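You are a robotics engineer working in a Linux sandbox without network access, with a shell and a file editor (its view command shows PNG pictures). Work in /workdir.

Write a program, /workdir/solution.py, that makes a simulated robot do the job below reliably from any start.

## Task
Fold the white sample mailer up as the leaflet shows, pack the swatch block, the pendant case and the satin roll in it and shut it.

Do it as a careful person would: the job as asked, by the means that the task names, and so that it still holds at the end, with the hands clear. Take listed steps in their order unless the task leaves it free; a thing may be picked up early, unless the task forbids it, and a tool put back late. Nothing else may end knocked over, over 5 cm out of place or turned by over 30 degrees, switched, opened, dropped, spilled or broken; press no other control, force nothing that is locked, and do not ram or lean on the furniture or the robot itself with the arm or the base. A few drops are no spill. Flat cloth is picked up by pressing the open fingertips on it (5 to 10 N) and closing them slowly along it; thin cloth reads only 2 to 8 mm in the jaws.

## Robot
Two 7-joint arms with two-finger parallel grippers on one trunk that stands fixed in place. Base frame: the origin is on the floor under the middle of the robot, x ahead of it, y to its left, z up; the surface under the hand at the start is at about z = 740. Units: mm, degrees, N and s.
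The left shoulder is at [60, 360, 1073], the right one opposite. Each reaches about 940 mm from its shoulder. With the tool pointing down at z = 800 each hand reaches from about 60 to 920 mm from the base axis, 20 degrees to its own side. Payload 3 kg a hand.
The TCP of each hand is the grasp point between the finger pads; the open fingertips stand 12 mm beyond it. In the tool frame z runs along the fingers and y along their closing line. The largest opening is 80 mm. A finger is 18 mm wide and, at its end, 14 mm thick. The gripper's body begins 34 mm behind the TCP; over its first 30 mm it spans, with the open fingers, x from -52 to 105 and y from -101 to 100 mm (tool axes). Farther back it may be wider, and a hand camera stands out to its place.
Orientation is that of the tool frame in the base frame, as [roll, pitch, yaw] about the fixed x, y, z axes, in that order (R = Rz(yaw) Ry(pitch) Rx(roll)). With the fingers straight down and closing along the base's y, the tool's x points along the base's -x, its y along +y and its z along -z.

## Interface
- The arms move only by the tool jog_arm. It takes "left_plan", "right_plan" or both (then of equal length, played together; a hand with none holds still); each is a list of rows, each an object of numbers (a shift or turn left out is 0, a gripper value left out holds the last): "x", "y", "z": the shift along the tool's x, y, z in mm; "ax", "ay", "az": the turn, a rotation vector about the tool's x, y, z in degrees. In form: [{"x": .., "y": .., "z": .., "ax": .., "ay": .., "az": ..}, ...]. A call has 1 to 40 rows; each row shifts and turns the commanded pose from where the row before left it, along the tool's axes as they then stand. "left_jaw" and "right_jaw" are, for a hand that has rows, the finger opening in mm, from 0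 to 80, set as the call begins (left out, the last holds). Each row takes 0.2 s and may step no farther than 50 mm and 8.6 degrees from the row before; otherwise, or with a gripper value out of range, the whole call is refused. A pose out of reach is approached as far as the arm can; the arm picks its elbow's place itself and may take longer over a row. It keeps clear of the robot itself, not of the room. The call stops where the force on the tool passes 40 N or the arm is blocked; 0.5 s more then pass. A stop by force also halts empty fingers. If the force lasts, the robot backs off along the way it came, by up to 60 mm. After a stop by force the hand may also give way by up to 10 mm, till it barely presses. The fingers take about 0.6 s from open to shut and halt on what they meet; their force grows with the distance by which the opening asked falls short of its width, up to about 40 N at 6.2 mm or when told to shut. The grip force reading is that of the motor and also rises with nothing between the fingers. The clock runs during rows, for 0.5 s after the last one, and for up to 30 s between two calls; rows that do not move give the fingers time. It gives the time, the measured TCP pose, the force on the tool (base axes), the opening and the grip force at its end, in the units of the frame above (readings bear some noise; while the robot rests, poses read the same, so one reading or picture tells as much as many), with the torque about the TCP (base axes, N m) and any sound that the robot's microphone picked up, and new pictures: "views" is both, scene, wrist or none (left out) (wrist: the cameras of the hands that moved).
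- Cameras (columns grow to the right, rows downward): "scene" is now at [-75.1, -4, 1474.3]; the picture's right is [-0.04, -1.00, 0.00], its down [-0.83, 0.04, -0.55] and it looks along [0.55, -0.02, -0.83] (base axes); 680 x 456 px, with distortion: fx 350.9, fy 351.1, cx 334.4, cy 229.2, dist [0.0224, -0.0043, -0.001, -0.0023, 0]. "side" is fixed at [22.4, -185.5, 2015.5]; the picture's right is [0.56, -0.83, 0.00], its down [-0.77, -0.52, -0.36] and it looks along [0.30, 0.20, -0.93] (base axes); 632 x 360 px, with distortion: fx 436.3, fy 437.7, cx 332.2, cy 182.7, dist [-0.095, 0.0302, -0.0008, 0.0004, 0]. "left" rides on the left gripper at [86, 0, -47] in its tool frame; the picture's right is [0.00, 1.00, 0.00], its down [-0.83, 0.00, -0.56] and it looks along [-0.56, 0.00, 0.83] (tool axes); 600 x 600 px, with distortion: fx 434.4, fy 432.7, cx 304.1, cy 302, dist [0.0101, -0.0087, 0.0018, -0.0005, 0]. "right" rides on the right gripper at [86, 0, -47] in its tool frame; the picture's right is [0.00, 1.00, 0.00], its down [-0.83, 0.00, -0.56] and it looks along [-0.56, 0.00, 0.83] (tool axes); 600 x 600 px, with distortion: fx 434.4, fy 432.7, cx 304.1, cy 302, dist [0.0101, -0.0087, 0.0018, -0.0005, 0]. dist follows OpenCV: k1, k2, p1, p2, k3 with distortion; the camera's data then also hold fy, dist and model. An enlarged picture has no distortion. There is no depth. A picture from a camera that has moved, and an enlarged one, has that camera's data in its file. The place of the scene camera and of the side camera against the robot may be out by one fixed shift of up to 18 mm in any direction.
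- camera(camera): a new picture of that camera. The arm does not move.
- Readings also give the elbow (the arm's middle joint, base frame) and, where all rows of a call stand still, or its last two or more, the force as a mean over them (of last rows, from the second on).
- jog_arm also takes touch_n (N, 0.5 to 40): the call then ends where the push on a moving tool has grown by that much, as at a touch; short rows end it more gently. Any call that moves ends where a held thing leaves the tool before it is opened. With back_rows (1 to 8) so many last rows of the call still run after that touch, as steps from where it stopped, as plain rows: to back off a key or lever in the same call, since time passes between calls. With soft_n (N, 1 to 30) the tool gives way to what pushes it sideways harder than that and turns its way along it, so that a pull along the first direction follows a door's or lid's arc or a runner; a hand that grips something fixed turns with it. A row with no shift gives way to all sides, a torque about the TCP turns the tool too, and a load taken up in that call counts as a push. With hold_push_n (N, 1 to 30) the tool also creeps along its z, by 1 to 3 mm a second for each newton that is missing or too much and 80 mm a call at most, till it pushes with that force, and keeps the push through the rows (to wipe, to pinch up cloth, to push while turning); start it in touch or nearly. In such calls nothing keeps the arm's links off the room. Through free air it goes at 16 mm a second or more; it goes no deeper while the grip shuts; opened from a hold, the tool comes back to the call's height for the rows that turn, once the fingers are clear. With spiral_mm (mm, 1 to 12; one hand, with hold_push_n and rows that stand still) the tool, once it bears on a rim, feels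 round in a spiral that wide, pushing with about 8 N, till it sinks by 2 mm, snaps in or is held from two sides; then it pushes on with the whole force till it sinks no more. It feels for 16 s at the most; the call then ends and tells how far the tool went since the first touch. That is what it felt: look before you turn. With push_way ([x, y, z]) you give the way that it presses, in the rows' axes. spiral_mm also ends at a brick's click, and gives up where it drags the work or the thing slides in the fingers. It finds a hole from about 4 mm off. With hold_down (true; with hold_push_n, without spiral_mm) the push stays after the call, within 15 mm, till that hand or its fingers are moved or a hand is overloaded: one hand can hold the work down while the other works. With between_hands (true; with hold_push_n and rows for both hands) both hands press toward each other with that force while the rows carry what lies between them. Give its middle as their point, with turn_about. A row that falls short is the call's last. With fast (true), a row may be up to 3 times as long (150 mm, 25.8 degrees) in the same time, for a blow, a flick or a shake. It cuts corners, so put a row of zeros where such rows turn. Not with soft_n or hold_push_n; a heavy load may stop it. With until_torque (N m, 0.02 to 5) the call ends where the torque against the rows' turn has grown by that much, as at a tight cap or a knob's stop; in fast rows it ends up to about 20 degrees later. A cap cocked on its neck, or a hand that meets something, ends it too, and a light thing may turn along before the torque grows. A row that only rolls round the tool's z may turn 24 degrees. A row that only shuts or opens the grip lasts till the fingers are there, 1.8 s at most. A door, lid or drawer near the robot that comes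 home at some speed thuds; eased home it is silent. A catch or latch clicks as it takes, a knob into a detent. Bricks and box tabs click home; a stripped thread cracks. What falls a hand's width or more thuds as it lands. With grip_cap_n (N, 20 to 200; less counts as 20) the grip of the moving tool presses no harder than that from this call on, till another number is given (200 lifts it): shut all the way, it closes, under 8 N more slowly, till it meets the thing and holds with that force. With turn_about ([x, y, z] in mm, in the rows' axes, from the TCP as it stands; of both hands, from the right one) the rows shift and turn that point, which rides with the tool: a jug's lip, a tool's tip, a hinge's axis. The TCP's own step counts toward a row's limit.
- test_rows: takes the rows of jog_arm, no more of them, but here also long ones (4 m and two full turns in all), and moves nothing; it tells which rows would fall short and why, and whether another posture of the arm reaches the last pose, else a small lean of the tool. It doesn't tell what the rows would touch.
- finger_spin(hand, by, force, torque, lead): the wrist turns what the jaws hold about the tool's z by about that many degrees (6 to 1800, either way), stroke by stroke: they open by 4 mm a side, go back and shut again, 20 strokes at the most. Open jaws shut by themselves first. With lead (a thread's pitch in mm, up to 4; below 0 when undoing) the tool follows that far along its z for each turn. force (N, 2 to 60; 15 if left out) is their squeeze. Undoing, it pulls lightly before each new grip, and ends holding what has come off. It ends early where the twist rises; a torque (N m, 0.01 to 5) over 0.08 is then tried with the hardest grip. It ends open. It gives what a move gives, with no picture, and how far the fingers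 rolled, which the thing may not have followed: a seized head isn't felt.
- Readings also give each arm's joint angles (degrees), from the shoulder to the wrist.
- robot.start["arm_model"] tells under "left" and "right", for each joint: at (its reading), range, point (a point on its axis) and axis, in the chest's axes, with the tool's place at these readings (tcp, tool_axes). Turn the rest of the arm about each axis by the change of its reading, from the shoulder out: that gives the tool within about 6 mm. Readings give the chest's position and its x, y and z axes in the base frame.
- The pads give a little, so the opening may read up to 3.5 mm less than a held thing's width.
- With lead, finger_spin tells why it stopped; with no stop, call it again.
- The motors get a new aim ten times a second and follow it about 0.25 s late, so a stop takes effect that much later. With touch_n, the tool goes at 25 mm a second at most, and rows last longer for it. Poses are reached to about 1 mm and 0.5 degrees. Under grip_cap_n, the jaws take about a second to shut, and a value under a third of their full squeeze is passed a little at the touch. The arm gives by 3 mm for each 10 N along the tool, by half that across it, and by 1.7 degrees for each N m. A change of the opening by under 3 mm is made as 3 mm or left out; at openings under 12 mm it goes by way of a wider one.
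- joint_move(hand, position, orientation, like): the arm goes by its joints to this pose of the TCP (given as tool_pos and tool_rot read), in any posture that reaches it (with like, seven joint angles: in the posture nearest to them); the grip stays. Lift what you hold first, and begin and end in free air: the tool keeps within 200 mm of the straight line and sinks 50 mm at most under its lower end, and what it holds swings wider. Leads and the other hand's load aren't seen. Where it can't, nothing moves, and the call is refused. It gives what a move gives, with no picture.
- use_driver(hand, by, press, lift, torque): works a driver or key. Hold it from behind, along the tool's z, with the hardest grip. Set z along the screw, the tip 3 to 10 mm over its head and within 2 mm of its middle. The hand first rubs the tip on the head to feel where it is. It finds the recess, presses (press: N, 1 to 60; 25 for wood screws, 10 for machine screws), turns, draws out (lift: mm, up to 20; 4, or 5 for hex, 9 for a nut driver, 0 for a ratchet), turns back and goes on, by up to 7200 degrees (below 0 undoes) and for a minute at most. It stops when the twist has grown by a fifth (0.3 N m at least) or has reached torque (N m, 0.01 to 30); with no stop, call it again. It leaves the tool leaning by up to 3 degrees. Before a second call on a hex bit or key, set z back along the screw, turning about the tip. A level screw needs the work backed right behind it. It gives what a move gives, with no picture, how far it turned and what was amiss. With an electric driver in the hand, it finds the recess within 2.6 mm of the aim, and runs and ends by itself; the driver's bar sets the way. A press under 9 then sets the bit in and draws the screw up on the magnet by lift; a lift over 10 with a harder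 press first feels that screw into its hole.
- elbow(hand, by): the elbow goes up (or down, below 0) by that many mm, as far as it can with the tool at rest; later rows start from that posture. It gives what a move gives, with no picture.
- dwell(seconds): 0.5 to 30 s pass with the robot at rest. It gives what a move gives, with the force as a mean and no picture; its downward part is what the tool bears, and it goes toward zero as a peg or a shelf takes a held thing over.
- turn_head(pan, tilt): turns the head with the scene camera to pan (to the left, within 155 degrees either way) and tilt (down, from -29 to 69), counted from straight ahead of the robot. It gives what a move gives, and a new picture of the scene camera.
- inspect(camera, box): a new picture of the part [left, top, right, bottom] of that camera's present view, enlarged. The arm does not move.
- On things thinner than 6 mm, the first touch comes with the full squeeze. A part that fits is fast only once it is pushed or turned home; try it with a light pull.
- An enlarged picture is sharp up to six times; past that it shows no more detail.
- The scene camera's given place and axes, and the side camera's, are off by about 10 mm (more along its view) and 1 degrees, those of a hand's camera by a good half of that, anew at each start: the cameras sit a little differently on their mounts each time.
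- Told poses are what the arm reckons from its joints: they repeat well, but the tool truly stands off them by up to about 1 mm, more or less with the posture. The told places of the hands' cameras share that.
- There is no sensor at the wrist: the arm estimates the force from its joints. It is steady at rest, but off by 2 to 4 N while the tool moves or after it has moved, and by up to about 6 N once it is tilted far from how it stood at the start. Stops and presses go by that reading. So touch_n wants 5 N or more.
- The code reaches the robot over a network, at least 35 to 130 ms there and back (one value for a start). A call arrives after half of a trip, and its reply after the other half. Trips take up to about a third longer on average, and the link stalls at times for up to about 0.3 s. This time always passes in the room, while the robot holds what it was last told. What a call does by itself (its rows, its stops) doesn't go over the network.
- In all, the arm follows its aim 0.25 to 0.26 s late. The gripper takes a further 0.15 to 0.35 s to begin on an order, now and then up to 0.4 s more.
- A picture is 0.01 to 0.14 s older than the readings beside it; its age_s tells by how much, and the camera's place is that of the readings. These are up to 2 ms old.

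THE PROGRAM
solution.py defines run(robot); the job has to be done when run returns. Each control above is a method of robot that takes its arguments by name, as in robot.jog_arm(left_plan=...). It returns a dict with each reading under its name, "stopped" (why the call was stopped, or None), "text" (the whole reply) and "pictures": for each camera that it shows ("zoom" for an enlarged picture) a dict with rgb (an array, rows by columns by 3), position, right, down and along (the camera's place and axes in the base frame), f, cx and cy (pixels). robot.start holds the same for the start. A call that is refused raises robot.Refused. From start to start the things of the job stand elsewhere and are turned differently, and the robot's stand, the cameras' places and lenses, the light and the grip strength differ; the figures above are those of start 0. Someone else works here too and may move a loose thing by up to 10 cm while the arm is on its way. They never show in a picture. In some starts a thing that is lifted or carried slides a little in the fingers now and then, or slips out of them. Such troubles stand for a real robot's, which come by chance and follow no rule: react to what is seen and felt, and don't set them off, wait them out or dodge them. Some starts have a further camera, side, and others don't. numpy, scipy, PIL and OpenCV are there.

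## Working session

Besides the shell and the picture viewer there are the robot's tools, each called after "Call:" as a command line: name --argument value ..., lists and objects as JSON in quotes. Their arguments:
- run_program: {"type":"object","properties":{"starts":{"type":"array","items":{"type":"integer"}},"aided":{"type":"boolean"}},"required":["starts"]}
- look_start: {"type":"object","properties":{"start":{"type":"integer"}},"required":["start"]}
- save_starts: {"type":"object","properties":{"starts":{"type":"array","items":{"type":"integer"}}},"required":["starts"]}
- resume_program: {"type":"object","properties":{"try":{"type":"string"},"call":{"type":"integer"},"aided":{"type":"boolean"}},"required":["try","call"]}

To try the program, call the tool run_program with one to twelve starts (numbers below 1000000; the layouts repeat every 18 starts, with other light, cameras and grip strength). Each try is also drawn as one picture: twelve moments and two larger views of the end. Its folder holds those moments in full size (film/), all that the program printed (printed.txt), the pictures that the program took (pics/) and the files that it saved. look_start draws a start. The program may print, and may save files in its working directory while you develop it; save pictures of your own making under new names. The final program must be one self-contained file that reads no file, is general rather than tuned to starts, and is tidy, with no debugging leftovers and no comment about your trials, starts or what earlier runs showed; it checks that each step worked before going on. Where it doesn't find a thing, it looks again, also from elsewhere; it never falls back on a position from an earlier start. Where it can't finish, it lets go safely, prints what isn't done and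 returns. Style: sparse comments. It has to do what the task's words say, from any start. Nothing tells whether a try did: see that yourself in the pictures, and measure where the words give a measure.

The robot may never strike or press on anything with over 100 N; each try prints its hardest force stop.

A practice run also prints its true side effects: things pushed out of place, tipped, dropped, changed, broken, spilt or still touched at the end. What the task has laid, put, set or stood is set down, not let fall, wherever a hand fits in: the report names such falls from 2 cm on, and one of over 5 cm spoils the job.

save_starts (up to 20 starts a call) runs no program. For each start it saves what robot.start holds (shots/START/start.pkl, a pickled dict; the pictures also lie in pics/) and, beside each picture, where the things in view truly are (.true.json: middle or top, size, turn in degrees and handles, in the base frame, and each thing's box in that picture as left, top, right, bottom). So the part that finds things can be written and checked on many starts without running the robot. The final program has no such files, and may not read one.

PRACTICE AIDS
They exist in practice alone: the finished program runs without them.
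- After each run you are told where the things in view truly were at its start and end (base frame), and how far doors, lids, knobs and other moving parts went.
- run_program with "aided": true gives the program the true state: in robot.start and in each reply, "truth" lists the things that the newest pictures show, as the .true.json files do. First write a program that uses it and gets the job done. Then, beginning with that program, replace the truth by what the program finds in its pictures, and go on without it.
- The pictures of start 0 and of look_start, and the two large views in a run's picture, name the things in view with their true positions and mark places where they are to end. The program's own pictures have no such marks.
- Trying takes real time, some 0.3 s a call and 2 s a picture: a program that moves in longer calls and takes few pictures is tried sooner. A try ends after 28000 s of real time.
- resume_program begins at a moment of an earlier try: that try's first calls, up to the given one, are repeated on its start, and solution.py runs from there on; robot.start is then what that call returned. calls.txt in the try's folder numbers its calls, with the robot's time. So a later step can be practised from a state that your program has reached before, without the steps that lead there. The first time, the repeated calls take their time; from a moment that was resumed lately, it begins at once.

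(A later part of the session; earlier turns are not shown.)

```bash
cd /workdir/fin; cat f_fold.py
```

```text
# ---------------------------------------------------------------- folding the walls

SKIM = .8


def pin_for_front(left, right, box):
    """The right hand goes down first, as it has to pass under the left arm."""
    at = box.poser(down(0, 0, 1), (0, -14, 12))
    hold = box.pose((-25, 15, 3), leaning(-90, -35), (-6, 0, 12))
    right.jaws(0)
    right.travel(at(100, -150, 150), [at(40, -130, 0), at(40, -30, 10)])
    right.go(at(40, -135, 30 if box.folds['front'] < 20 else 70))
    left.jaws(80)
    left.travel(raised(hold, 200), [hold])
    left.pin(hold, 21, drag=box.R @ vec(0, -.3, 0))


def fold_front(left, right, box):
    """Scoops the front wall off the table and bends it well past upright, as it springs back."""
    u, nail = 40, (0, -14, 12)
    at = box.poser(down(0, 0, 1), nail)

    def arc(angle, radius, lean):
        return box.pose((u, -71.5 - radius * cos(angle), floor + radius * sin(angle)),
                        down(0, np.clip((angle - 45) * .3, 0, 12), lean), nail)

    def polar():
        _, v, w = right.tip(box, nail)
        return math.degrees(math.atan2(w - floor, -71.5 - v)), math.hypot(w - floor, -71.5 - v)

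    floor = 0
    if box.folds['front'] < 14:
        # The table may end close by, so its height is felt on the card.
        if box.folds['front'] < 2:
            floor = right.feel(at(u, -117, 3)) - SKIM
            right.go(at(u, -117, floor + 10))
        # A first lift, by friction, leaves the wall high enough for the finger to get under it.
        for squeeze in (4, 4.4, 4.8):
            right.go(at(u, -130, floor + 10), at(u, -129, floor + 4), at(u, -129, floor + 1.3))
            right.go(at(u, -120, floor), step=3)
            radius = polar()[1] - squeeze
            right.go(*[arc(a, radius + max(0, a - 24) / 12, 1) for a in (0, *range(2, 45, 3))], step=3)
            if math.dist(right.pose[0], right.aim[0]) > 2:
                break
            right.go(arc(48, 65, 1), arc(25, 65, 1))
        else:
            raise Trouble('the front wall does not come off the table')
        right.go(arc(36, radius + 3, 1), arc(28, radius + 5, 1), arc(20, radius + 8, -3), step=4)
    right.go(arc(16, 60, -8), arc(6, 56, -12))
    right.go(arc(9, 47, -12), *[arc(a, np.interp(a, (13, 60), (45, 43.5)), -12) for a in range(13, 132, 6)], step=5)
    left.lift(30)
    left.go(box.pose((-100, 150, 200), leaning(-90, -35), (-6, 0, 12)), step=45)
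    right.go(box.pose((u, -39, 10), down(0, 12, -8), nail), step=2, touch_n=14)
    right.go(*[arc(a, 43.5, -10) for a in np.arange(polar()[0] - 4, 66, -6)], arc(66, 80, -10))


def pin_for_back(right, box):
    at = box.poser(leaning(-90, 25), (6, 0, 12))
    right.jaws(0)
    right.travel(at(-20, -44, 123), [at(-20, -44, 3)])
    right.go(at(-20, -25, 80), at(-20, -32, 20))
    right.pin(at(-20, -44, 3), 22, drag=box.R @ vec(0, .2, 0))


def fold_back(left, right, box):
    """Lifts the lid and the back wall as one, then bends the wall past upright by itself."""
    scoop = box.poser(down(180, 0, -1), (0, -14, 12))
    edge, floor = (-9, 0, 12), 0

    def at(v, w, lean):
        return box.pose((0, v, floor + w), leaning(90, lean), edge)

    def arc(angle, radius, lean, under=0):
        return at(71.5 + radius * cos(angle) - under * sin(lean), radius * sin(angle) - under * cos(lean), lean)

    def swing(angle, radius):
        return scoop(0, 71.5 + radius * cos(angle), floor + radius * sin(angle))

    later = [arc(70, 120, 50), arc(88, 43, 42), arc(138, 43, 10)]
    left.jaws(0)
    if box.folds['back'] + box.folds['lid'] < 4:
        # A first lift leaves the lid off the table, so that the fingers can get under it.
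        left.travel(scoop(0, 318, 150), [scoop(0, 318, 0), *later])
        left.go(scoop(0, 318, 30))
        floor = .4 + left.feel(scoop(0, 318, 0))
        left.go(scoop(0, 318, floor - 1))
        left.feel_edge(box, scoop(0, 310, floor - 1), V)
        left.go(*[swing(a, 236 - .16 * a) for a in range(2, 31, 2)])
        left.go(*[swing(a, 239 - .26 * a) for a in range(28, 9, -3)])
        left.go(scoop(0, 314, floor + 40), step=3)
        left.go(scoop(0, 330, 45))
    else:
        left.travel(at(335, 150, 18), later)
    left.go(at(335, 40, 18), at(325, 8, 18))
    left.go(arc(6, 236, 18, 17), step=8)
    left.go(*[arc(a, 236 - .12 * a, min(58, 6 + 2 * a), 17) for a in range(8, 31, 2)])
    left.go(arc(40, 213, 66), arc(50, 211, 70), arc(60, 208, 74), arc(71, 205, 76), step=12)
    left.go(arc(70, 165, 76), arc(69, 120, 64), arc(70, 80, 55), step=10)
    left.go(at(106, 74, 44), at(114, 68, 36), at(115, 45, 34), step=10)
    left.go(at(110, 31, 33), at(95, 35, 35), arc(68, 42, 37), arc(80, 42, 39), arc(95, 42, 36), arc(110, 42, 30),
            arc(118, 41.5, 25), arc(124, 39.5, 22), step=8)
    left.go(*[arc(a, 40, 22 - .4 * (a - 124)) for a in range(126, 150, 2)], touch_n=10)
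    _, v, w = left.tip(box, edge)
    reached = math.degrees(math.atan2(w - floor, v - 71.5))
    left.go(*[arc(a, 41, min(42, 14 + .6 * (140 - a))) for a in np.arange(reached - 4, 68, -4)],
            at(150, 50, 42), at(220, 150, 20))
    away = box.poser(leaning(-90, 25), (6, 0, 12))
    right.lift(14)
    right.go(away(-20, -32, 20), away(-20, -25, 80), away(-20, -60, 120))


# ---------------------------------------------------------------- ears and sides

def on_ear(side, end, wall, angle, along, behind):
    """A point behind an ear of the front (end -1) or back (end 1) wall, at mid height."""
    inward = along * sin(angle) - behind * cos(angle)
    return vec(side * (104.7 + along * cos(angle) + behind * sin(angle)),
               end * (71.5 + 30 * cos(wall) - inward * sin(wall)), 1.5 + 30 * sin(wall) + inward * cos(wall))


def back_ear_path(side, box):
    """Ways to get behind the ear, to sweep it round and to leave it, with one of the open fingers."""
    wall, finger, corner = box.folds['back'], (0, side * 54, 12), (-9, side * 54, 12)

    def early(angle):
        lean = np.interp(angle, (0, 45, 90), (25, 18, 12))
        R = mirrored(side, -angle, lean * cos(angle) + angle / 18, -lean * sin(angle))
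        return box.pose(on_ear(side, 1, wall, angle, 56, 2), R, finger)

    def late(angle, shift=0):
        R = mirrored(side, -90, 5, -np.interp(angle, (90, 150), (12, 18)))
        return box.pose(on_ear(side, 1, wall, angle, 50, 1.5) + shift, R, corner)

    start = on_ear(side, 1, wall, 0, 56, 16)
    return ([box.pose(start + (side * u, 0, w), mirrored(side, 0, 25), finger) for u, w in ((30, 40), (30, 0), (0, 0))],
            [early(a) for a in range(0, 91, 15)] + [late(a) for a in np.linspace(100, 172, 8)],
            [late(a) for a in (*np.linspace(164, 80, 12), 62)] + [late(62, vec(side * 15, 0, 55))])


def front_ear_path(side, box):
    wall = box.folds['front']
    R = mirrored(side, -90, 5, np.clip((90 - wall) * .45, 0, 8))

    def arc(angle, slack=0, shift=0):
        behind = 9 * abs(cos(angle)) + 7 * abs(sin(angle)) + 1.5 + slack
        point = on_ear(side, -1, wall, angle, np.interp(angle, (130, 170), (50, 46)), behind)
        return box.pose(point + shift, R, (0, side * 47, 12))

    return ([arc(0, 16, vec(side * u, 0, w)) for u, w in ((20, 60), (20, 0), (0, 0))],
            [arc(a) for a in np.linspace(0, 172, 15)],
            [arc(a) for a in (*np.linspace(164, 80, 12), 66)] + [arc(66, 0, vec(side * 15, 0, 55))])


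def fold_ears(hand, paths):
    hand.jaws(80)
    approach, sweep, _ = paths[0]
    hand.travel(raised(approach[0], 60), approach + sweep[::2])
    for approach, sweep, retreat in paths:
        hand.go(*approach)
        hand.go(*sweep, step=10)
        hand.go(*retreat, step=8)


def pin_side(hand, box):
    at = box.poser(mirrored(hand.side, -90, 8))
    hand.jaws(0)
    hand.travel(at(hand.side * 150, 0, 130), [at(hand.side * 135, 0, 3)])
    hand.go(at(hand.side * 135, 0, 80))
    hand.pin(at(hand.side * 135, 0, 3), 20)


def unpin_side(hand, box):
    hand.lift(14)
    hand.go(box.pose((hand.side * 190, 0, 110), mirrored(hand.side, -90, 8)))


def pin_ears(left, box):
    """Presses both left ears down, which holds the front and back walls upright."""
    at = box.poser(down(180, 0, 3))
    left.jaws(80)
    left.travel(at(-170, 0, 130), [at(-94, 0, 48)])
    left.go(at(-106, 5, 95), at(-106, 12, 70))
    left.go(at(-106, 12, 52), step=2, touch_n=5)
    left.slide(box.R @ vec(0, -16, 0), 8, hold_push_n=12)
    for gap in range(73, 37, -7):
        left.slide(box.R @ vec(2, .5, 0), 5, jaw=gap, hold_push_n=22)
    left.keep_pressing(22, left.aim[1][:, 2], rows=5)


def unpin_ears(left, box):
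    at = box.poser(down(180))
    left.lift(12)
    left.go(at(-100, -5, 70), at(-110, -30, 90), at(-190, -30, 120))


def at_side(hand, box, u, w, lean=0, across=0):
    """A pose at the middle of the hand's own side, for a point across the fingertips toward the box."""
    side = hand.side
    return box.pose((side * u, 4 - 4 * side, w), mirrored(side, -90, lean), (0, side * across, 12))


def lift_edge(hand, box):
    """Gets the fingertip a hold on the edge of a flat side; tells the table's height."""
    def at(u, w):
        return at_side(hand, box, u, floor + w, -1, 14)

    floor = 0
    hand.go(at(230, 30))
    floor = hand.feel(at(228, 0))
    hand.go(at(228, -SKIM))
    hand.feel_edge(box, at(218.3, -SKIM), hand.side * U)
    # A first lift leaves the edge off the table, so that it is met higher up on the finger.
    hand.go(*[at(u, w) for u, w in ((216.5, -SKIM), (216.2, 2), (215.3, 7), (213, 15), (208.5, 26), (203, 37))])
    hand.go(*[at(u, w) for u, w in ((206, 33), (209, 28), (212, 23), (215, 19), (218, 16), (221, 14), (226, 13))])
    hand.go(at(226, 3), at(226, .3))
    hand.feel_edge(box, at(217.3, .3), hand.side * U)
    hand.go(at(216, .3))
    return floor


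def scoop_side(hand, box):
    """Scoops a side up and pushes it over the ears."""
    def arc(angle, radius, lean=-1, across=14, hinge=.4):
        return at_side(hand, box, 108 + radius * cos(angle), floor + hinge + radius * sin(angle), lean, across)

    folds = np.cumsum([box.folds[name] for name in WALLS[hand.name]])
    floor, start = 0, math.degrees(math.atan2(sin(folds) @ (53, 7, 50) - 12, cos(folds) @ (53, 7, 50)))
    hand.jaws(0)
    hand.travel(arc(53, 150), [arc(0, 120), at_side(hand, box, 99, 13, 0, 5)])
    hand.go(arc(44, 129))
    if start < 3:
        floor = lift_edge(hand, box)
    else:
        hand.go(arc(start + 10, 125), arc(start, 120))
    hand.go(*[arc(a, np.interp(a, (3, 8, 22, 30), (107.3, 106, 102.5, 101)))
              for a in (3, 8, 15, 22, 30, 38, *range(44, 77, 8)) if a >= start])
    hand.stay(5, jaw=56)
    hand.go(*[arc(a, 101, .3 * (a - 76), 42) for a in (94, 100)])
    hand.go(*[arc(a, 50, 8, 42, 54.5) for a in range(118, 151, 8)])
    hand.go(*[arc(a, 50, 10, 42, 54.5) for a in range(158, 183, 8)])


def catch_side(hand, box):
    """Pushes a side that has sprung half open back over the ears."""
    def on_inner_wall(folds):
        outer, roof, inner = np.cumsum(folds)
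        u = 108 + 53 * cos(outer) + 7 * cos(roof) + 36 * cos(inner) + 8 * sin(inner)
        w = 1.5 + 53 * sin(outer) + 7 * sin(roof) + 36 * sin(inner) - 1.5 * cos(inner)
        return at_side(hand, box, u, w, 10, 47)

    way = [on_inner_wall(folds) for folds in np.linspace([box.folds[n] for n in WALLS[hand.name]], (82, 82, 42), 8)]
    start = way[0][0] + box.R @ vec(20 * hand.side, 0, 25), way[0][1]
    hand.jaws(80)
    hand.travel(raised(start, 30), [way[0], way[-1]])
    hand.go(start, *way, step=8)
    for gap in (68, 56):
        hand.go(*[at_side(hand, box, 74, 45, 10, gap / 2)] * 3, jaw=gap)


def roll_side(hand, box):
    """Rolls a side over the ears and down inside them, ending astride it."""
    outer, roof, _ = (box.folds[name] for name in WALLS[hand.name])
    (scoop_side if outer < 30 or roof < 30 else catch_side)(hand, box)
    hand.go(at_side(hand, box, 74, 43.3, 10, 28), step=5)
    for gap, u, w, lean in ((44, 75, 34.3, 7), (35, 77, 22.3, 3), (28, 83, 16.3, 1), (22, 87.8, 16.3, 0)):
        hand.go(*[at_side(hand, box, u, w, lean, gap / 2)] * 3, jaw=gap, jolts=True)


def straddle_side(hand, box):
    hand.jaws(34)
    hand.travel(at_side(hand, box, 102, 80), [at_side(hand, box, 102, 12)])
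    if hand.go(at_side(hand, box, 102, 20), step=5, touch_n=10):
        raise Trouble('something is in the way of taking the side wall')


def seat_side(hand, box, clicks):
    """Pinches the double wall. Leaning out lifts the tabs toward their slots, leaning in drives them home."""
    for force in (22, 26, 22, 28, 28):
        for gap, u, lean in ((14, 101.8, 0), (5, 104.7, 2)):
            hand.go(*[at_side(hand, box, u, 16.3, lean)] * 5, jaw=gap, jolts=True)
            hand.go(*[at_side(hand, box, u, 16.3, 5)] * 2, jolts=True)
        hand.go(at_side(hand, box, 104.7, 15), jolts=True)
        if hand.gap < 7.5:
            raise Trouble(f'the {hand.name} side is not between the fingers')
        if hand.gap < 11:
            hand.stay(8, hold_push_n=force, jolts=True)
            hand.go(*[(hand.aim[0], at_side(hand, box, 0, 0, -3)[1])] * 3, hold_push_n=force, jolts=True)
            hand.stay(8, jaw=15, hold_push_n=force, jolts=True)
            hand.stay(4, hold_push_n=28, jolts=True)
            if hand.rig.clicks >= clicks or hand.tip(box)[2] < 10.3:
                return
            hand.lift(13)
    raise Trouble(f'the tabs of the {hand.name} side do not go home')


def clamp_side(hand, box):
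    """Takes the double wall near the front, out of the other hand's way, and holds the box by it."""
    def at(w):
        return box.pose((hand.side * 104.5, -52, w), mirrored(hand.side, -90))

    hand.jaws(30)
    hand.travel(at(70), [at(11)])
    if hand.go(at(14), step=5, touch_n=10):
        raise Trouble('something is in the way of taking the side wall')
    hand.go(at(11))
    hand.stay(3, hold_push_n=8)
    if not 7 < hand.jaws(0, cap=20) < 12:
        raise Trouble('the side wall is not between the fingers')
    hand.keep_pressing(18, rows=5)


def release_side(hand):
    if hand.gap > 6:
        hand.jaws(80)
    hand.lift(16)


# ---------------------------------------------------------------- the lid

LID, TUCK = 139.2, 46.5


def lid_hinge(box):
    return vec(0, 71.5 + 52.8 * cos(box.folds['back']), 1.5 + 52.8 * sin(box.folds['back']))


def lid_lean(box):
    """The lid's lean from upright toward the front."""
    return box.folds['back'] + box.folds['lid'] - 90


def lid_axes(lean):
    """Along a panel that leans so far, and out of its inner face."""
    return vec(0, -sin(lean), cos(lean)), vec(0, -cos(lean), -sin(lean))


def from_side(box, side, u, ahead, up, angle=0, tool_point=TIP):
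    """A pose beside the open lid, with the fingers along a wing that is bent by the angle."""
    along, inner = lid_axes(lid_lean(box))
    out = side * U * cos(angle) + inner * sin(angle)
    return box.pose(lid_hinge(box) + side * u * U + ahead * inner + up * along,
                    axes(-cos(28) * out - sin(28) * along, along), tool_point)


def hold_lid(hand, box):
    """Takes a corner of the tuck flap, as the light box would slide away from a push on a wing."""
    def at(u):
        return from_side(box, hand.side, u, 0, LID + 20 + (u - 68) * .5)

    hand.jaws(50)
    hand.travel(raised(at(130), 40), [at(68)])
    hand.go(at(130), at(68))
    if not 1.5 < hand.jaws(0, cap=25) < 5:
        raise Trouble('the tuck flap is not between the fingers')
    return at(130)


def fold_wing(hand, box):
    """Starts the wing's crease, rolls the wing round with the front finger and presses it flat on the lid."""
    def grip(angle, depth=22):
        return from_side(box, hand.side, 97.3 + depth * cos(angle), depth * sin(angle), 100, angle)

    def push(gap, *places, **options):
        hand.go(*[from_side(box, hand.side, u, ahead - gap / 2, 106, 0, (9, 0, 12)) for u, ahead in places], **options)

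    flat = box.folds[hand.name + ' wing'] < 20
    hand.jaws(50 if flat else 36)
    hand.travel(raised(grip(0, 68), 40), [grip(0), grip(55), grip(0, -25)])
    if flat:
        hand.go(grip(0, 68), grip(0))
        if not 1.5 < hand.jaws(0, cap=20) < 5:
            raise Trouble('the wing is not between the fingers')
        hand.go(*[grip(a) for a in (*range(5, 56, 5), 50, 45, 40, 35, 30, 30, 30)])
        hand.stay(3, jaw=36)
        hand.go(grip(30, 62))
    push(36, (152, 15), (137, 15))
    push(36, (132, 18), (127, 24), (120, 29.5), (110, 33), (99, 33.5), (90, 32.5), step=6)
    push(30, (90, 28), (90, 28), (82, 27.5), jaw=30, step=4)
    push(22, (82, 20), (82, 20), (70, 19.5), jaw=22, step=4)
    push(12, (70, 10), (70, 10), *[(70, 6.5)] * 6, jaw=0, step=4)
    push(12, *[(70, 10)] * 4, jaw=12)
    push(22, (70, 20), (70, 20), (82, 20), jaw=22, step=4)
    push(30, (82, 28), (82, 28), (90, 28), (100, 28), (112, 28), jaw=30, step=3)
    push(30, (165, 28))


def pin_box(right, box):
    at = box.poser(leaning(0, 42))
    right.jaws(0)
    right.travel(at(170, 0, 150), [at(110.5, 0, 55)])
    right.go(at(110.5, 0, 65))
    right.go(at(110.5, 0, 48), step=2, touch_n=6)
    right.keep_pressing(20, box.R @ vec(-.05, 0, -1), rows=5)
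    if abs(right.tip(box)[2] - 53) > 7:
        raise Trouble('the side wall is not under the fingertips')


def unpin_box(right, box):
    right.lift(14)
    right.go(box.pose((170, 0, 130), leaning(0, 42)))


def on_lid(box, lean, along=LID):
    return lid_hinge(box) + 35 * U + along * lid_axes(lean)[0]


def bend_tuck(left, box):
    """Takes the tuck flap, stands the lid upright by it, and starts the flap's crease."""
    lean, bend = lid_lean(box), box.folds['tuck']

    def grip(lean, bend, depth=18):
        along = lid_axes(lean + bend)[0]
        return box.pose(on_lid(box, lean) + depth * along, axes(-along, -U))

    def sweep(start, end):
        count = int(np.abs(np.subtract(end, start)).max() / 4) + 2
        left.go(*[grip(*row) for row in np.linspace(start, end, count)])

    left.jaws(60)
    left.travel(grip(lean, bend, 110), [grip(lean, bend), grip(15, 0), grip(-4, 55)])
    left.go(grip(lean, bend, 80), grip(lean, bend))
    if not 1.5 < left.jaws(0, cap=20) < 5:
        raise Trouble('the tuck flap is not between the fingers')
    beyond = -.8 * lean
    sweep((lean, bend), (beyond, bend))
    sweep((beyond, bend), (-4, bend))
    sweep((-4, bend), (-4, 55))
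    sweep((-4, 55), (0, 27))
    left.jaws(46)
    left.go(grip(0, 27, 62))


def shut_lid(left, box):
    """Two fingers astride the tuck's crease keep it bent while the lid comes down."""
    gap = 46

    def on_end(lean, bend, above=0):
        along, inner = lid_axes(lean + bend)
        return box.pose(on_lid(box, lean) + TUCK * along - 1.5 * sin(bend) * inner + above * W,
                        down(180, 0, 15), (0, -gap / 2 - 7, 12))

    def astride(lean, bend, depth):
        along, inner = lid_axes(lean + bend)
        slant = math.degrees(math.asin((depth * sin(bend) + 1.5 - 1.5 * cos(bend)) / gap))
        return box.pose(on_lid(box, lean) + depth * along - 1.5 * inner,
                        down(180, 0, 90 - lean - slant), (0, -gap / 2, 12))

    def on_top(lean, slant, above=0):
        return box.pose(on_lid(box, lean, 95) - (1.5 + above) * lid_axes(lean)[1],
                        down(180, 0, 90 - lean - slant), (0, gap / 2, 12))

    lean, bend = lid_lean(box), box.folds['tuck']
    way = [(17, 82, 38), (22, 90, 36), (28, 96, 33), (35, 102, 31), (42, 107, 28)]
    left.jaws(gap)
    if lean + bend < 70:
        left.travel(on_end(lean, bend, 40), [on_end(lean, bend), astride(*way[0]), on_top(90, 2)])
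        left.go(on_end(lean, bend, 3))
        left.go(*[on_end(*row) for row in np.linspace((lean, bend), (max(12, lean + 3), 72), 5)], step=8)
    else:
        left.travel(raised(astride(lean, bend, 36), 50), [astride(lean, bend, 36), on_top(90, 2)])
        left.go(*[astride(*row) for row in np.linspace((lean, bend, 36), (lean + 4, max(bend, 90), 34), 4)], step=8)
    left.go(*[astride(*row) for row in way if row[0] > lean + 4] or [left.aim], step=8)
    for bend in (117, 125):
        left.go(astride(50, bend - 4, 27), astride(57, bend - 2, 26), astride(65, bend, 25), step=8)
        if not left.go(astride(71, bend, 24), astride(77, bend, 21), step=3, touch_n=10):
            break
        left.go(astride(65, bend, 25), astride(57, bend - 2, 26), step=8)
    else:
        raise Trouble('the tuck flap does not get in behind the front wall')
    left.go(on_top(78, 20), on_top(79, 10), on_top(81, 2), step=5)
    left.go(on_top(86, 2), on_top(92, 2), step=4)
    left.go(on_top(90, 2), on_top(90, 2, 30), on_top(90, 2, 100))
```

```bash
cd /workdir/fin; cat g_pack.py h_job.py
```

```text
# ---------------------------------------------------------------- packing

FLOOR = 3
OVER_WALL = 76


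def grasp_pose(sample, spot, heading):
    """The heading is the base-frame direction of the hand's camera; it snaps to the sample's sides."""
    relative = heading - spot.yaw
    if sample.symmetry:
        relative -= wrap(relative, sample.symmetry)
    return spot.pose((0, 0, spot.top - TABLE - sample.grip_depth), leaning(relative, sample.lean))


def berth_poser(sample, box):
    return box.poser(leaning(-90, sample.lean))


def way_to_berth(sample, grasp, box):
    """Low over the table to a place beside the box, then over the wall, clear of the open lid."""
    at = berth_poser(sample, box)
    u, v, _ = box.local(grasp[0])
    height = box.local(grasp[0] + grasp[1] @ TIP)[2]
    if u > 200:
        low = raised(grasp, 42 - height)
        gate = at(np.clip(u, 250, 330), -45, 42)
        way = [low, (gate[0], grasp[1]), gate, at(190, -40, OVER_WALL)]
    else:
        way = [raised(grasp, 42 - height), raised(grasp, OVER_WALL - height)]
    u, v = sample.berth
    return way + [at(u, min(v, -10) - 10, OVER_WALL), at(u, v - 5, 70), at(u, v, 45)]


def pick(hand, sample, grasp):
    hand.jaws(sample.width + 16)
    hand.go(raised(grasp, 25), step=45)
    if hand.go(grasp, step=4, touch_n=10):
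        raise Trouble(f'something is in the way of taking the {sample.name}')
    if abs(hand.jaws(0, cap=20) - sample.width + 1) > 4:
        raise Trouble(f'the {sample.name} is not between the fingers')


def set_down(hand, sample, box):
    """Lowers the sample by touch; if it meets another first, tries a little farther along."""
    at, u = berth_poser(sample, box), sample.berth[0]
    resting = FLOOR + Sample.HEIGHT - sample.grip_depth
    for shift in (0, 6, -6):
        v = sample.berth[1] + shift * np.sign(sample.berth[1])
        hand.go(at(u, v, resting + 24), carrying=True)
        hand.go(at(u, v, resting - 4), step=2, touch_n=7, carrying=True)
        if hand.tip(box)[2] < resting + 10:
            hand.jaws(sample.width + 8)
            hand.go(at(u, v, 45), at(u, v - 10, 75), at(u, min(v, 0) - 25, 130))
            return
        hand.lift(10)
    raise Trouble(f'there is no room for the {sample.name}')


def put_back(hand, sample, grasp, way):
    """Takes a sample that is still in the fingers back to where it came from."""
    hand.aim = hand.pose
    if abs(hand.gap - sample.width + 1) < 5:
        nearest = min(range(len(way)), key=lambda k: math.dist(way[k][0], hand.aim[0]))
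        hand.go(*way[nearest::-1], raised(grasp, 12), carrying=True)
        hand.go(raised(grasp, -4), step=2, touch_n=7, carrying=True)


def lies_packed(sample, spot, box):
    """Flat on the floor, and clear of where the wings and the tuck flap come down."""
    u, v, w = box.local(sample.rim_at(spot)).T
    return np.abs(u).max() < 86 and -56 < v.min() and v.max() < 66 and w[0] < FLOOR + Sample.HEIGHT + 9


# ---------------------------------------------------------------- the job

class Job:
    def __init__(self, robot):
        self.rig = Rig(robot)
        self.left, self.right = self.rig.hands
        self.box, self.spots, self.carton, self.depth = None, {}, None, None

    def steps(self):
        return [('find the blank and the samples', self.survey),
                ('fold the front wall up', self.raise_front),
                ('fold the back wall up', self.raise_back),
                ('fold the ears in and lock the right side', self.lock_right),
                ('lock the left side', self.lock_left),
                ('pack the samples', self.pack_all),
                ('fold the wings of the lid', self.bend_wings),
                ('shut the lid', self.shut)]

    def persist(self, action, check, tries=3):
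        """Repeats the action till the check after it is passed."""
        for _ in range(tries):
            try:
                action()
                self.rig.park()
            except Trouble as trouble:
                print('Backing out:', trouble)
                self.back_out()
            passed = check()
            self.rig.park()
            if passed:
                return
        raise Trouble('it did not work in several tries')

    def back_out(self):
        """Lets go of whatever the hands hold or press, and draws them out."""
        for hand in self.rig.hands:
            try:
                hand.aim = hand.pose
                if hand.aim[0][2] < SAFE - 50:
                    if hand.asked_gap + 1 < hand.gap < 64:
                        hand.jaws(hand.gap + 16)
                    hand.slide(-40 * hand.aim[1][:, 2], 4)
            except Trouble as trouble:
                print('While letting go:', trouble)
        for hand in sorted(self.rig.hands, key=lambda hand: -hand.aim[0][2]) * 2:
            try:
                hand.park()
            except Trouble as trouble:
                print('While parking:', trouble)

    # Looking

    def assume(self, names, angle):
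        self.box = self.box.folded(dict.fromkeys(names, angle))

    def look(self, unknown=(), loose=(), hand=None, target=(0, 0, 0), least=.4, **place):
        """Measures the mailer's place and the named creases with a hand's camera."""
        hand, unknown = hand or self.left, dict(unknown)
        for swing in (0, 0, 20, -20):
            try:
                view = hand.view_from(self.box, target, swing=swing, **place)
            except Trouble:
                place = {}
                continue
            box, fit = fit_mailer(view, self.box, unknown, loose)
            if fit < .6:
                box, fit = max((box, fit), fit_mailer(view, self.box, unknown, loose, 130, 32), key=lambda f: f[1])
            if fit > least:
                shift, self.box = math.dist(box.centre, self.box.centre), box
                if shift < 50:
                    return view
        raise Trouble('the mailer cannot be made out')

    def look_at_side(self, hand, unknown=(), loose=()):
        return self.look(unknown, loose, hand, (60 * hand.side, 0, 0), bearing=90 - 90 * hand.side, tilt=25, distance=380)

    def confirm(self):
        """Checks with the head camera that the mailer has not been moved since the last look."""
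        view = self.rig.view('scene')
        box = search_mailer(view, self.box, 110, 5, range(-20, 21, 5))
        there, here = (support(view, place, window=3)[0] for place in (box, self.box))
        if math.dist(box.centre, self.box.centre) > 12 and there > 1.2 * here:
            raise Trouble('the mailer has been moved')

    def survey(self):
        self.rig.park()
        pan, tilt = self.rig.now['head pan, tilt']
        for turned in (0, 15, -15):
            if turned:
                self.rig.call('turn_head', pan=pan + turned, tilt=tilt)
            view = self.rig.view('scene')
            rough = search_mailer(view, Mailer((450, 130), -90), 260, 12, range(-180, 180, 5))
            blank, fit = fit_mailer(view, rough, {})
            if fit > .35 and self.calibrate(blank):
                break
        else:
            raise Trouble('the blank is not to be seen')
        self.carton = carton_bounds(self.rig.view('scene'), self.box)
        for sample in SAMPLES:
            self.find(sample)
        x = self.box.centre[0]
        self.depth = np.clip(460, x - 15, x + 105)

    def calibrate(self, blank):
        """The flat blank, seen from several sides, tells how each camera sits."""
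        views, self.rig.corrections = [], {}
        for hand, places in ((self.right, ((0, 20, 25), (70, 20, -25))), (self.left, ((-80, 15, -25), (80, 15, 25)))):
            for offset, tilt, swing in places:
                bearing = blank.bearing(hand.arm.shoulder) + offset
                view = hand.view_from(blank, (0, 80, 0), bearing, tilt, swing=swing)
                if not views:
                    blank = fit_mailer(view, blank, {}, reach=60)[0]
                views.append((hand.name, view))
            hand.park()
        blank, corrections = calibrate(views, blank)
        scene = self.rig.view('scene')
        seen = fit_mailer(scene, blank, {}, reach=60)[0]
        if min(quality(view, blank) for _, view in views) < .6:
            return False
        self.box, self.rig.corrections = blank, corrections | {'scene': align(scene, seen, blank)}
        return True

    def find(self, sample):
        """Finds a sample roughly: with the head camera, or else from above with a hand's."""
        self.rig.park()
        spot = spot_by_colour(self.rig.view('scene'), sample, TABLE + 24)
        for hand, x, y in ((self.right, 450, -230), (self.left, 450, 200), (self.right, 620, -100), (self.right, 300, -100)):
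            if spot is None:
                spot = spot_by_colour(hand.view_from(Frame((x, y), 0), (0, 0, 0)), sample, TABLE + 24)
                hand.park()
        if spot is None:
            raise Trouble(f'the {sample.name} is not to be seen')
        self.spots[sample] = spot

    # Folding

    def station(self, width, reach, most_turn, room):
        """A y and yaw for the mailer: in the right arm's reach, beside the samples, with room (u, v) to the carton."""
        def cost(place):
            u, v, _ = Frame((self.depth, place[0]), place[1]).local(self.carton).T
            return 20 * max(0, np.minimum(room[0] - u, room[1] - v).max()) + place[0] - 4 * place[1]

        x, y, _ = self.right.arm.shoulder
        farthest = y + math.sqrt(reach ** 2 - (self.depth - x) ** 2)
        nearest = min(farthest, max(200, *[spot.centre[1] + 75 + width for spot in self.spots.values()]))
        return min(((y, yaw) for y in np.linspace(nearest, farthest, 12) for yaw in range(-90, -91 - most_turn, -5)),
                   key=cost)

    def carry(self, y, yaw, unknown=(), loose=(), target=(0, 0, 0)):
        """Moves the mailer by its front wall to where both hands can do the next step."""
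        goal = Frame((self.depth, y), yaw)

        def action():
            hand, start = self.right, self.box
            slant = np.clip((90 - start.folds['front']) / 13, 0, 1)
            handle, R = vec(30, -71.5 - 5.5 * slant, 0), down(0, 0, -6 * slant)
            begin, end = start.point(handle), goal.point(handle)
            # While it lies flat, the blank is first drawn away from the samples, to have room to turn.
            clear = vec(begin[0] + 10, max(begin[1] + 70, end[1] + 60), TABLE) if start.folds['back'] < 30 else begin
            way = [Frame(clear + t * (end - clear), start.yaw + t * wrap(yaw - start.yaw)).pose((0, 0, 33.5), R)
                   for t in np.linspace(0, 1, 13)]
            grip = start.pose(handle + (0, 0, 32), R)
            hand.jaws(50)
            hand.travel(raised(grip, 66), way[::6])
            hand.go(raised(grip, 30))
            if hand.go(grip, step=5, touch_n=10) or not 1.5 < hand.jaws(0, cap=20) < 5:
                raise Trouble('the front wall is not between the fingers')
            try:
                hand.go(*way, raised(way[-1], -1.5), step=15, twist=3, carrying=True)
            finally:
                spin = hand.pose[1] @ grip[1].T
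                self.box = start.moved(hand.pose[0] + spin @ (start.centre - grip[0]),
                                       start.yaw + math.degrees(math.atan2(spin[1, 0], spin[0, 0])))
            hand.jaws(30)
            hand.lift(56, step=30)

        def arrived():
            return math.dist(self.box.centre, goal.centre) < 30 and abs(wrap(self.box.yaw - yaw)) < 6

        def check():
            self.look(unknown, loose, target=target)
            return arrived()

        if not arrived():
            self.persist(action, check)

    def raise_front(self):
        def action():
            pin_for_front(self.left, self.right, self.box)
            self.confirm()
            fold_front(self.left, self.right, self.box)
            self.assume(['front'], 77)

        def check():
            self.look({'front': (0, 110)}, target=(0, 80, 0))
            return self.box.folds['front'] > 65

        self.persist(action, check)

    def raise_back(self):
        def action():
            pin_for_back(self.right, self.box)
            self.confirm()
            fold_back(self.left, self.right, self.box)
            self.assume(['back'], 66)

        def check():
            self.look({'back': (0, 100), 'lid': (-20, 25)}, ['front', 'tuck'])
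            return self.box.folds['back'] > 56

        self.carry(np.clip(self.box.centre[1] + 5, 100, 260), -15, loose=['front'], target=(0, 80, 0))
        self.persist(action, check)

    def tuck_ears(self, hand, unknown, loose):
        back, front = EARS[hand.name]
        for _ in range(3):
            todo = [path(hand.side, self.box) for ear, path in ((back, back_ear_path), (front, front_ear_path))
                    if self.box.folds[ear] < 72]
            if not todo:
                return
            fold_ears(hand, todo)
            self.assume([back, front], 89)
            self.look_at_side(hand, unknown | {back: (0, 130), front: (0, 130)}, loose)
        raise Trouble(f'the {hand.name} ears do not stay in')

    def lock(self, hand, prepare, let_go):
        """Rolls a side over, unless it stands already, and presses its two tabs home."""
        outer, clicks, seated = hand.name + ' outer', self.rig.clicks + 2, False

        def action():
            nonlocal seated
            standing = self.box.folds[outer] > 70
            if not standing:
                prepare()
            try:
                (straddle_side if standing else roll_side)(hand, self.box)
                self.assume(WALLS[hand.name] + EARS['left'] + EARS['right'] + ['front', 'back'], 89)
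                self.assume(['lid'], -18)
                seat_side(hand, self.box, clicks)
                seated = True
            finally:
                release_side(hand)
                if not standing:
                    let_go()

        def check():
            if seated:
                self.look_at_side(hand, {'lid': (-45, 10)}, ['tuck'])
            else:
                unknown = {'back': (50, 92), 'front': (55, 92), 'lid': (-45, 10), outer: (0, 92)}
                view = self.look_at_side(hand, unknown, ['tuck'])
                self.box = fit_side(view, self.box, hand.name)
            return seated

        self.persist(action, check)

    def lock_right(self):
        left, right = self.rig.hands

        def prepare():
            flat = self.box.folds['right outer'] < 20
            if flat:
                pin_side(right, self.box)
            self.look_at_side(left, dict.fromkeys(EARS['left'], (0, 130)), ['back', 'front', 'lid', 'tuck'])
            if flat and math.dist(right.tip(self.box), (135, 0, 3)) > 20:
                raise Trouble('the mailer has been moved')
            self.tuck_ears(left, {'front': (55, 90), 'back': (40, 90)}, ['lid', 'tuck'])
            pin_ears(left, self.box)
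            if flat:
                unpin_side(right, self.box)
            self.box = self.box.folded({'front': 90, 'back': 90, 'lid': -33} | dict.fromkeys(EARS['left'], 102))
            ears = dict.fromkeys(EARS['right'] if flat else (), (0, 130))
            self.look_at_side(right, {'front': (55, 92), 'back': (50, 92), 'lid': (-45, 10)} | ears, ['tuck'])
            if min(self.box.folds['front'], self.box.folds['back']) < 80:
                raise Trouble('an ear has slipped from under the fingers')
            self.assume(['front', 'back'], 90)
            self.tuck_ears(right, {}, ['lid', 'tuck'])

        self.carry(*self.station(275, 800, 10, (355, 215)), {'back': (45, 80)}, ['front', 'lid', 'tuck'])
        self.lock(right, prepare, lambda: unpin_ears(left, self.box))

    def lock_left(self):
        left, right = self.rig.hands

        def prepare():
            clamp_side(right, self.box)
            ears = EARS['left'] if self.box.folds['left outer'] < 20 else ()
            self.look_at_side(left, dict.fromkeys(ears, (0, 130)), ['lid', 'tuck'])
            self.tuck_ears(left, {}, ['lid', 'tuck'])

        self.lock(left, prepare, lambda: release_side(right))

    # Packing

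    def plan_grasp(self, sample):
        """The hand and heading that reach the sample and its berth, with most room for the fingers."""
        spot = self.spots[sample]
        around = np.vstack([self.box.place(EDGE_PANEL, EDGE_POINT), self.carton]
                           + [other.rim_at(place) for other, place in self.spots.items() if other is not sample])

        def cost(choice):
            hand, heading = choice
            room = clearance(grasp_pose(sample, spot, heading), sample.width + 16, around)
            return abs(wrap(heading - self.box.yaw + 90)) - 40 * min(room, 9) + 150 * (hand is self.left)

        headings = (spot.yaw if sample.symmetry else self.box.yaw) + np.arange(0, 360, sample.symmetry or 30)
        for hand, heading in sorted(((hand, heading) for hand in self.rig.hands for heading in headings), key=cost):
            grasp = grasp_pose(sample, spot, heading)
            way = way_to_berth(sample, grasp, self.box)
            if hand.reaches(raised(grasp, 160), grasp, *way):
                return hand, heading, way
        raise Trouble(f'the {sample.name} is out of reach')

    def sight(self, view, sample):
        rough = spot_by_colour(view, sample, TABLE + 24)
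        return rough and spot_by_marking(view, sample, rough)

    def approach(self, sample):
        """Hovers over the sample till two looks agree on where it lies."""
        self.find(sample)
        for _ in range(4):
            hand, heading, way = self.plan_grasp(sample)
            self.rig.hands[hand is self.left].park()
            hand.jaws(80)
            grasp = grasp_pose(sample, self.spots[sample], heading)
            hand.travel(raised(grasp, 160), [grasp, *way])
            for height, tolerance in ((100, 40), (None, 8)):
                before, spot = self.spots[sample], self.sight(self.rig.view(hand.name), sample)
                if spot is None:
                    self.find(sample)
                    break
                self.spots[sample], grasp = spot, grasp_pose(sample, spot, heading)
                if math.dist(spot.centre, before.centre) > tolerance:
                    break
                if height is None:
                    return hand, grasp
                hand.go(raised(grasp, height), step=45)
        raise Trouble(f'the {sample.name} cannot be made out')

    def pack(self, sample):
        def action():
            hand, grasp = self.approach(sample)
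            pick(hand, sample, grasp)
            way = way_to_berth(sample, grasp, self.box)
            try:
                hand.go(*way[:-4], carrying=True)
                self.confirm()
                hand.go(*way[-4:], carrying=True)
                set_down(hand, sample, self.box)
            except Trouble:
                put_back(hand, sample, grasp, way)
                raise

        self.persist(action, lambda: sample not in self.unpacked(), tries=4)

    def unpacked(self):
        view = self.look({'lid': (-45, 10)}, ['tuck'])
        missing = []
        for sample in SAMPLES:
            spot = self.sight(view, sample)
            self.spots[sample] = spot or self.spots[sample]
            if not (spot and lies_packed(sample, spot, self.box)):
                missing.append(sample)
        return missing

    def pack_all(self):
        self.carry(*self.station(180, 722, 30, (460, 215)), {'lid': (-45, 10)}, ['tuck'])
        for sample in SAMPLES:
            self.pack(sample)

    # Shutting

    def bend_wings(self):
        def action():
            for hand, holder in (self.rig.hands, self.rig.hands[::-1]):
                wing = hand.name + ' wing'
                if self.box.folds[wing] <= 84:
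                    way_out = hold_lid(holder, self.box)
                    fold_wing(hand, self.box)
                    self.assume([wing], 95)
                    holder.jaws(40)
                    holder.go(way_out)

        def check():
            self.look({'lid': (-45, 20)} | dict.fromkeys(WINGS, (0, 130)), ['tuck'])
            return min(self.box.folds[wing] for wing in WINGS) > 84

        self.persist(action, check)

    def shut(self):
        def action():
            pin_box(self.right, self.box)
            if self.box.folds['tuck'] < 18:
                bend_tuck(self.left, self.box)
                self.box = self.box.folded({'lid': 90 - self.box.folds['back'], 'tuck': 27})
            shut_lid(self.left, self.box)
            unpin_box(self.right, self.box)
            self.assume(['lid', 'tuck'], 90)

        def check():
            self.look({'lid': (-30, 90), 'tuck': (0, 100)}, least=.58, bearing=180, tilt=45, distance=380)
            return self.box.folds['lid'] > 84

        self.persist(action, check)


def run(robot):
    job = Job(robot)
    steps = job.steps()
    for index, (_, step) in enumerate(steps):
        try:
            step()
        except Trouble as trouble:
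            job.back_out()
            print(f'Stopped: {trouble}. Not done: ' + '; '.join(name for name, _ in steps[index:]) + '.')
            return
    print('The mailer is folded, packed and shut.')
```

```bash
cd /workdir/fin; cat z_dev.py x_common.py; cat lg; cat ed.py
```

```text
# ======== development harness (not part of the final file)
import json, pickle, time, builtins
np.set_printoptions(precision=1, suppress=True, linewidth=200)
LOG = open('log.txt', 'w')
D = dict(n=0, truth={}, rig=None, job=None)
def log(*a): builtins.print(D['n'], *a, file=LOG, flush=True)
def print(*a): log('PRINT', *a); builtins.print(*a)
TN = {'front': 'front wall', 'back': 'back wall', 'lid': 'lid', 'tuck': 'tuck flap'}
SN = {'front': 'F', 'back': 'B', 'lid': 'lid', 'tuck': 'tuck'}
for s_ in HANDS:
    for a_, b_, c_ in (('front ear', 'front ear', 'fe'), ('back ear', 'back ear', 'be'), ('wing', 'lid wing', 'w'), ('outer', 'outer wall', 'o'), ('roof', 'wall top', 't'), ('inner', 'inner wall', 'i')):
        TN[f'{s_} {a_}'] = f'{s_} {b_}'; SN[f'{s_} {a_}'] = s_[0].upper() + c_
_call = Rig.call
def call(self, name, **k):
    D['n'] += 1
    try: r = _call(self, name, **k)
    except Trouble as e: log('REFUSED', e, k.get('hand'), np.round(k.get('position', 0))); raise
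    for t in r.get('truth') or []: D['truth'][t['name'].replace('white sample mailer', 'm').strip()] = dict(t, n=D['n'])
    if r.get('stopped') and 'as much as' not in r['stopped']: log('STOP', r['stopped'][:90])
    if 'leant' in r['text']: log('LEANT', [l for l in r['text'].split('\n') if 'leant' in l])
    if r.get('heard'): log('HEARD', r['heard'])
    if 'out of reach' in r['text']: log('SHORT', [l for l in r['text'].split('\n') if 'out of reach' in l])
    if name == 'camera': D['pic'] = (k['camera'], r['pictures'][k['camera']])
    return r
Rig.call = call
def state():
    j = D['job']; b = j.box
    return dict(box=b and [list(b.centre[:2]), b.yaw, b.folds], corr={k: list(v) for k, v in j.rig.corrections.items()}, depth=j.depth,
                spots={s.name: [list(p.centre[:2]), p.yaw, p.top, p.sure] for s, p in j.spots.items()}, carton=None if j.carton is None else j.carton[j.carton[:, 2] == 750, :2].round().tolist())
EXTRA = ('locked',)
def dump(tag, **k):
    pickle.dump(dict(pic=D['pic'][1], hand=D['pic'][0], tag=tag, truth=D['truth'], state=state(), last={a: b for a, b in D['job'].rig.now.items() if a not in ('pictures', 'truth')}, **k), open(f"{D['n']:03d}_{tag}.pkl", 'wb'))
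_fit = fit_mailer
def fit_mailer(view, guess, unknown, loose=(), reach=30, turn_reach=6):
    t0 = time.time(); m, q = _fit(view, guess, unknown, loose, reach, turn_reach); T = D['truth']; o = ''
    dump('fit', guess=[list(guess.centre[:2]), guess.yaw, guess.folds], unknown=dict(unknown), loose=list(loose))
    if 'm' in T: o = 'err %s %.1f' % (m.local(T['m']['centre'])[:2] * -1, wrap(m.yaw - T['m']['yaw']))
    for k in NAMES[1:]:
        t = T.get('m ' + TN[k]); fresh = t and t['n'] == D['n']
        if (k in unknown or k in loose) and (k != 'tuck' or abs(m.folds[k]) > 3) or fresh and abs(t['now'] - m.folds[k]) > 4: o += f" {SN[k]} {m.folds[k]:.0f}" + (f"/{t['now']:.0f}" if fresh else '')
    log('FIT', D['pic'][0], 'q%.2f' % q, m.centre[:2].round(), round(m.yaw), 'mv', guess.local(m.centre)[:2].round(), o)
    return m, q
_marking = spot_by_marking
def spot_by_marking(view, sample, rough):
    s = _marking(view, sample, rough); t = D['truth'].get(sample.name); dump('spot')
    log('SPOT', sample.name[:6], s.centre[:2].round(), 'top %.0f' % s.top, '' if s.sure else 'ROUGH', 'box', D['job'].box.local(s.centre)[:2].round(),
        'err %s %.0f a %.0f' % ((s.centre - t['centre'])[:2], s.top - t['centre'][2] - 9, wrap(s.yaw - t['yaw'], sample.symmetry or 1)) if t else '')
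    return s
_edge = Hand.feel_edge
def feel_edge(self, box, pose, outward):
    c = box.centre; _edge(self, box, pose, outward); log('EDGE %.1f' % (-box.local(c) @ outward))
Hand.feel_edge = feel_edge
_front = fold_front
def fold_front(left, right, box):
    go = right.go; T = []
    def g(*p, **k):
        r = go(*p, **k)
        if len(p) in (16, 21): T.append('%d:%.1f' % (len(p), np.linalg.norm(right.pose[0] - right.aim[0])))
        return r
    right.go = g
    try: _front(left, right, box)
    finally: del right.go; log('FRONT', *T)
_seat = seat_side
def seat_side(hand, box, clicks):
    go = hand.go; T = []
    def g(*p, **k):
        r = go(*p, **k); t = hand.tip(box); T.append('%s%.1f/%.1f/%.1f' % ('!' * r, hand.gap, abs(t[0]), t[2])); return r
    hand.go = g
    try: _seat(hand, box, clicks)
    finally: del hand.go; log('SEAT', *T)
_confirm = Job.confirm
def confirm(self):
    try: _confirm(self)
    finally: dump('confirm')
Job.confirm = confirm
def traced(f):
    def g(*a, **k):
        j = D['job']; log('>', f.__name__, *[x.name for x in a if isinstance(x, (Hand, Sample))], *[round(x) for x in a if isinstance(x, (int, float))])
        builtins.print(D['n'], f.__name__, json.dumps(state(), default=float), file=STATES, flush=True)
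        r = f(*a, **k)
        if f.__name__ in DETAIL: log('  <', f.__name__, r, *[(h.name[0], h.tip(j.box).round(1).tolist(), h.gap) for h in a if isinstance(h, Hand)])
        return r
    g.__name__ = f.__name__
    return g
STATES = open('states.txt', 'w')
DETAIL = ('seat_side', 'roll_side', 'pin_ears', 'pin_box', 'pick', 'clamp_side')
for f_ in 'pin_for_front fold_front pin_for_back fold_back fold_ears pin_side pin_ears roll_side catch_side straddle_side seat_side clamp_side unpin_ears pick set_down hold_lid fold_wing pin_box bend_tuck shut_lid'.split():
    if f_ in globals(): globals()[f_] = traced(globals()[f_])
for f_ in 'raise_front raise_back lock_right lock_left pack_all pack bend_wings shut carry'.split(): setattr(Job, f_, traced(getattr(Job, f_)))
_init = Job.__init__
def init(self, robot):
    if 'arm_model' not in robot.start: robot.start['arm_model'] = MODEL
    _init(self, robot); D['job'] = self
    if STATE:
        self.box = Mailer(*STATE['box']); self.depth = STATE['depth']; self.rig.corrections = {k: np.array(v) for k, v in STATE['corr'].items()}
        self.spots = {s: Spot(*STATE['spots'][s.name]) for s in SAMPLES if s.name in STATE['spots']}; D['n'] = CALL; self.carton = np.array([(*p, TABLE + w) for p in STATE.get('carton') or [(9999, 9999)] for w in range(10, 240, 25)])
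Job.__init__ = init
_steps = Job.steps
def steps(self):
    S = _steps(self); N = [f.__name__ for _, f in S]
    return S[N.index(FIRST) if FIRST else 0:N.index(LAST) + 1 if LAST else None]
Job.steps = steps

def rep(tag='', cams=('scene', 'side')):
    j = D['job']; n0 = D['n']
    for c in cams:
        try: j.rig.call('camera', camera=c)
        except Exception: pass
    T = D['truth']; o = ''
    for k in NAMES[1:]:
        t = T.get('m ' + TN[k])
        if t and t['n'] > n0 and abs(t['now']) > 2 and (k in WATCH or abs(t['now'] - 90) > 3): o += f" {SN[k]}={t['now']:.1f}"
    log(tag, '|', o, '| m', j.box.local(T['m']['centre'])[:2], *[(h.name[0], (np.array(j.rig.now[h.name + '_force']) @ j.box.R).round().tolist(), h.tip(j.box).round(1).tolist(), h.gap) for h in j.rig.hands if h.pose[0][2] < 1030])
WATCH = ('lid', 'tuck')
def watch(hand):
    go = hand.go
    def g(*p, **k):
        r = go(*p, **k); rep(len(p)); return r
    hand.go = g
def brief(tag, hand, names):
    j = D['job']; n0 = D['n']
    for c in (hand.name, 'scene', 'side'):
        try: j.rig.call('camera', camera=c)
        except Exception: pass
        if all(D['truth'].get('m ' + TN[k], {'n': 0})['n'] > n0 for k in names): break
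    T = D['truth']
    log(tag, [round(T['m ' + TN[k]]['now'], 1) if T.get('m ' + TN[k], {'n': 0})['n'] > n0 else None for k in names], 'm', j.box.local(T['m']['centre'])[:2],
        (np.array(j.rig.now[hand.name + '_force']) @ j.box.R).round().tolist(), 'tip', hand.tip(j.box).round(1).tolist(), 'lag', ((hand.pose[0] - hand.aim[0]) @ j.box.R).round(1).tolist())
def watch2(hand, names, skip=0, stop=99):
    go = hand.go; n = [0]
    def g(*p, **k):
        r = go(*p, **k); n[0] += 1
        if n[0] > skip: brief(len(p), hand, names)
        if n[0] >= stop: raise Trouble('enough')
        return r
    hand.go = g
def forces(tag=''):
    j = D['job']
    log(tag, *[(h.name[0], (np.array(j.rig.now[h.name + '_force']) @ j.box.R).round().tolist(), h.tip(j.box).round(1).tolist()) for h in j.rig.hands], 'lag', ((j.right.pose[0] - j.right.aim[0]) @ j.box.R).round(1).tolist())
def split(hand, n, report):
    go = hand.go
    def g(*p, **k):
        for i in range(0, len(p), n):
            try: r = go(*p[i:i + n], **k)
            finally: report(f'{i}/{len(p)}')
            if r: break
        return r
    hand.go = g
#!/bin/bash
cd /workdir; for d in $(ls -d runs/* | tail -${1:-1}); do echo == $d $(tail -1 $d/calls.txt); grep -E "${2:-.}" $d/log.txt | cut -c1-${W:-230}; done
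def sub(f,a,b):
    s=open(f).read(); assert s.count(a)==1,(f,a,s.count(a)); open(f,'w').write(s.replace(a,b))
def cut(f,a,b,new):
    s=open(f).read(); i=s.index(a); j=s.index(b,i) if b else len(s); open(f,'w').write(s[:i]+new+s[j:])
```

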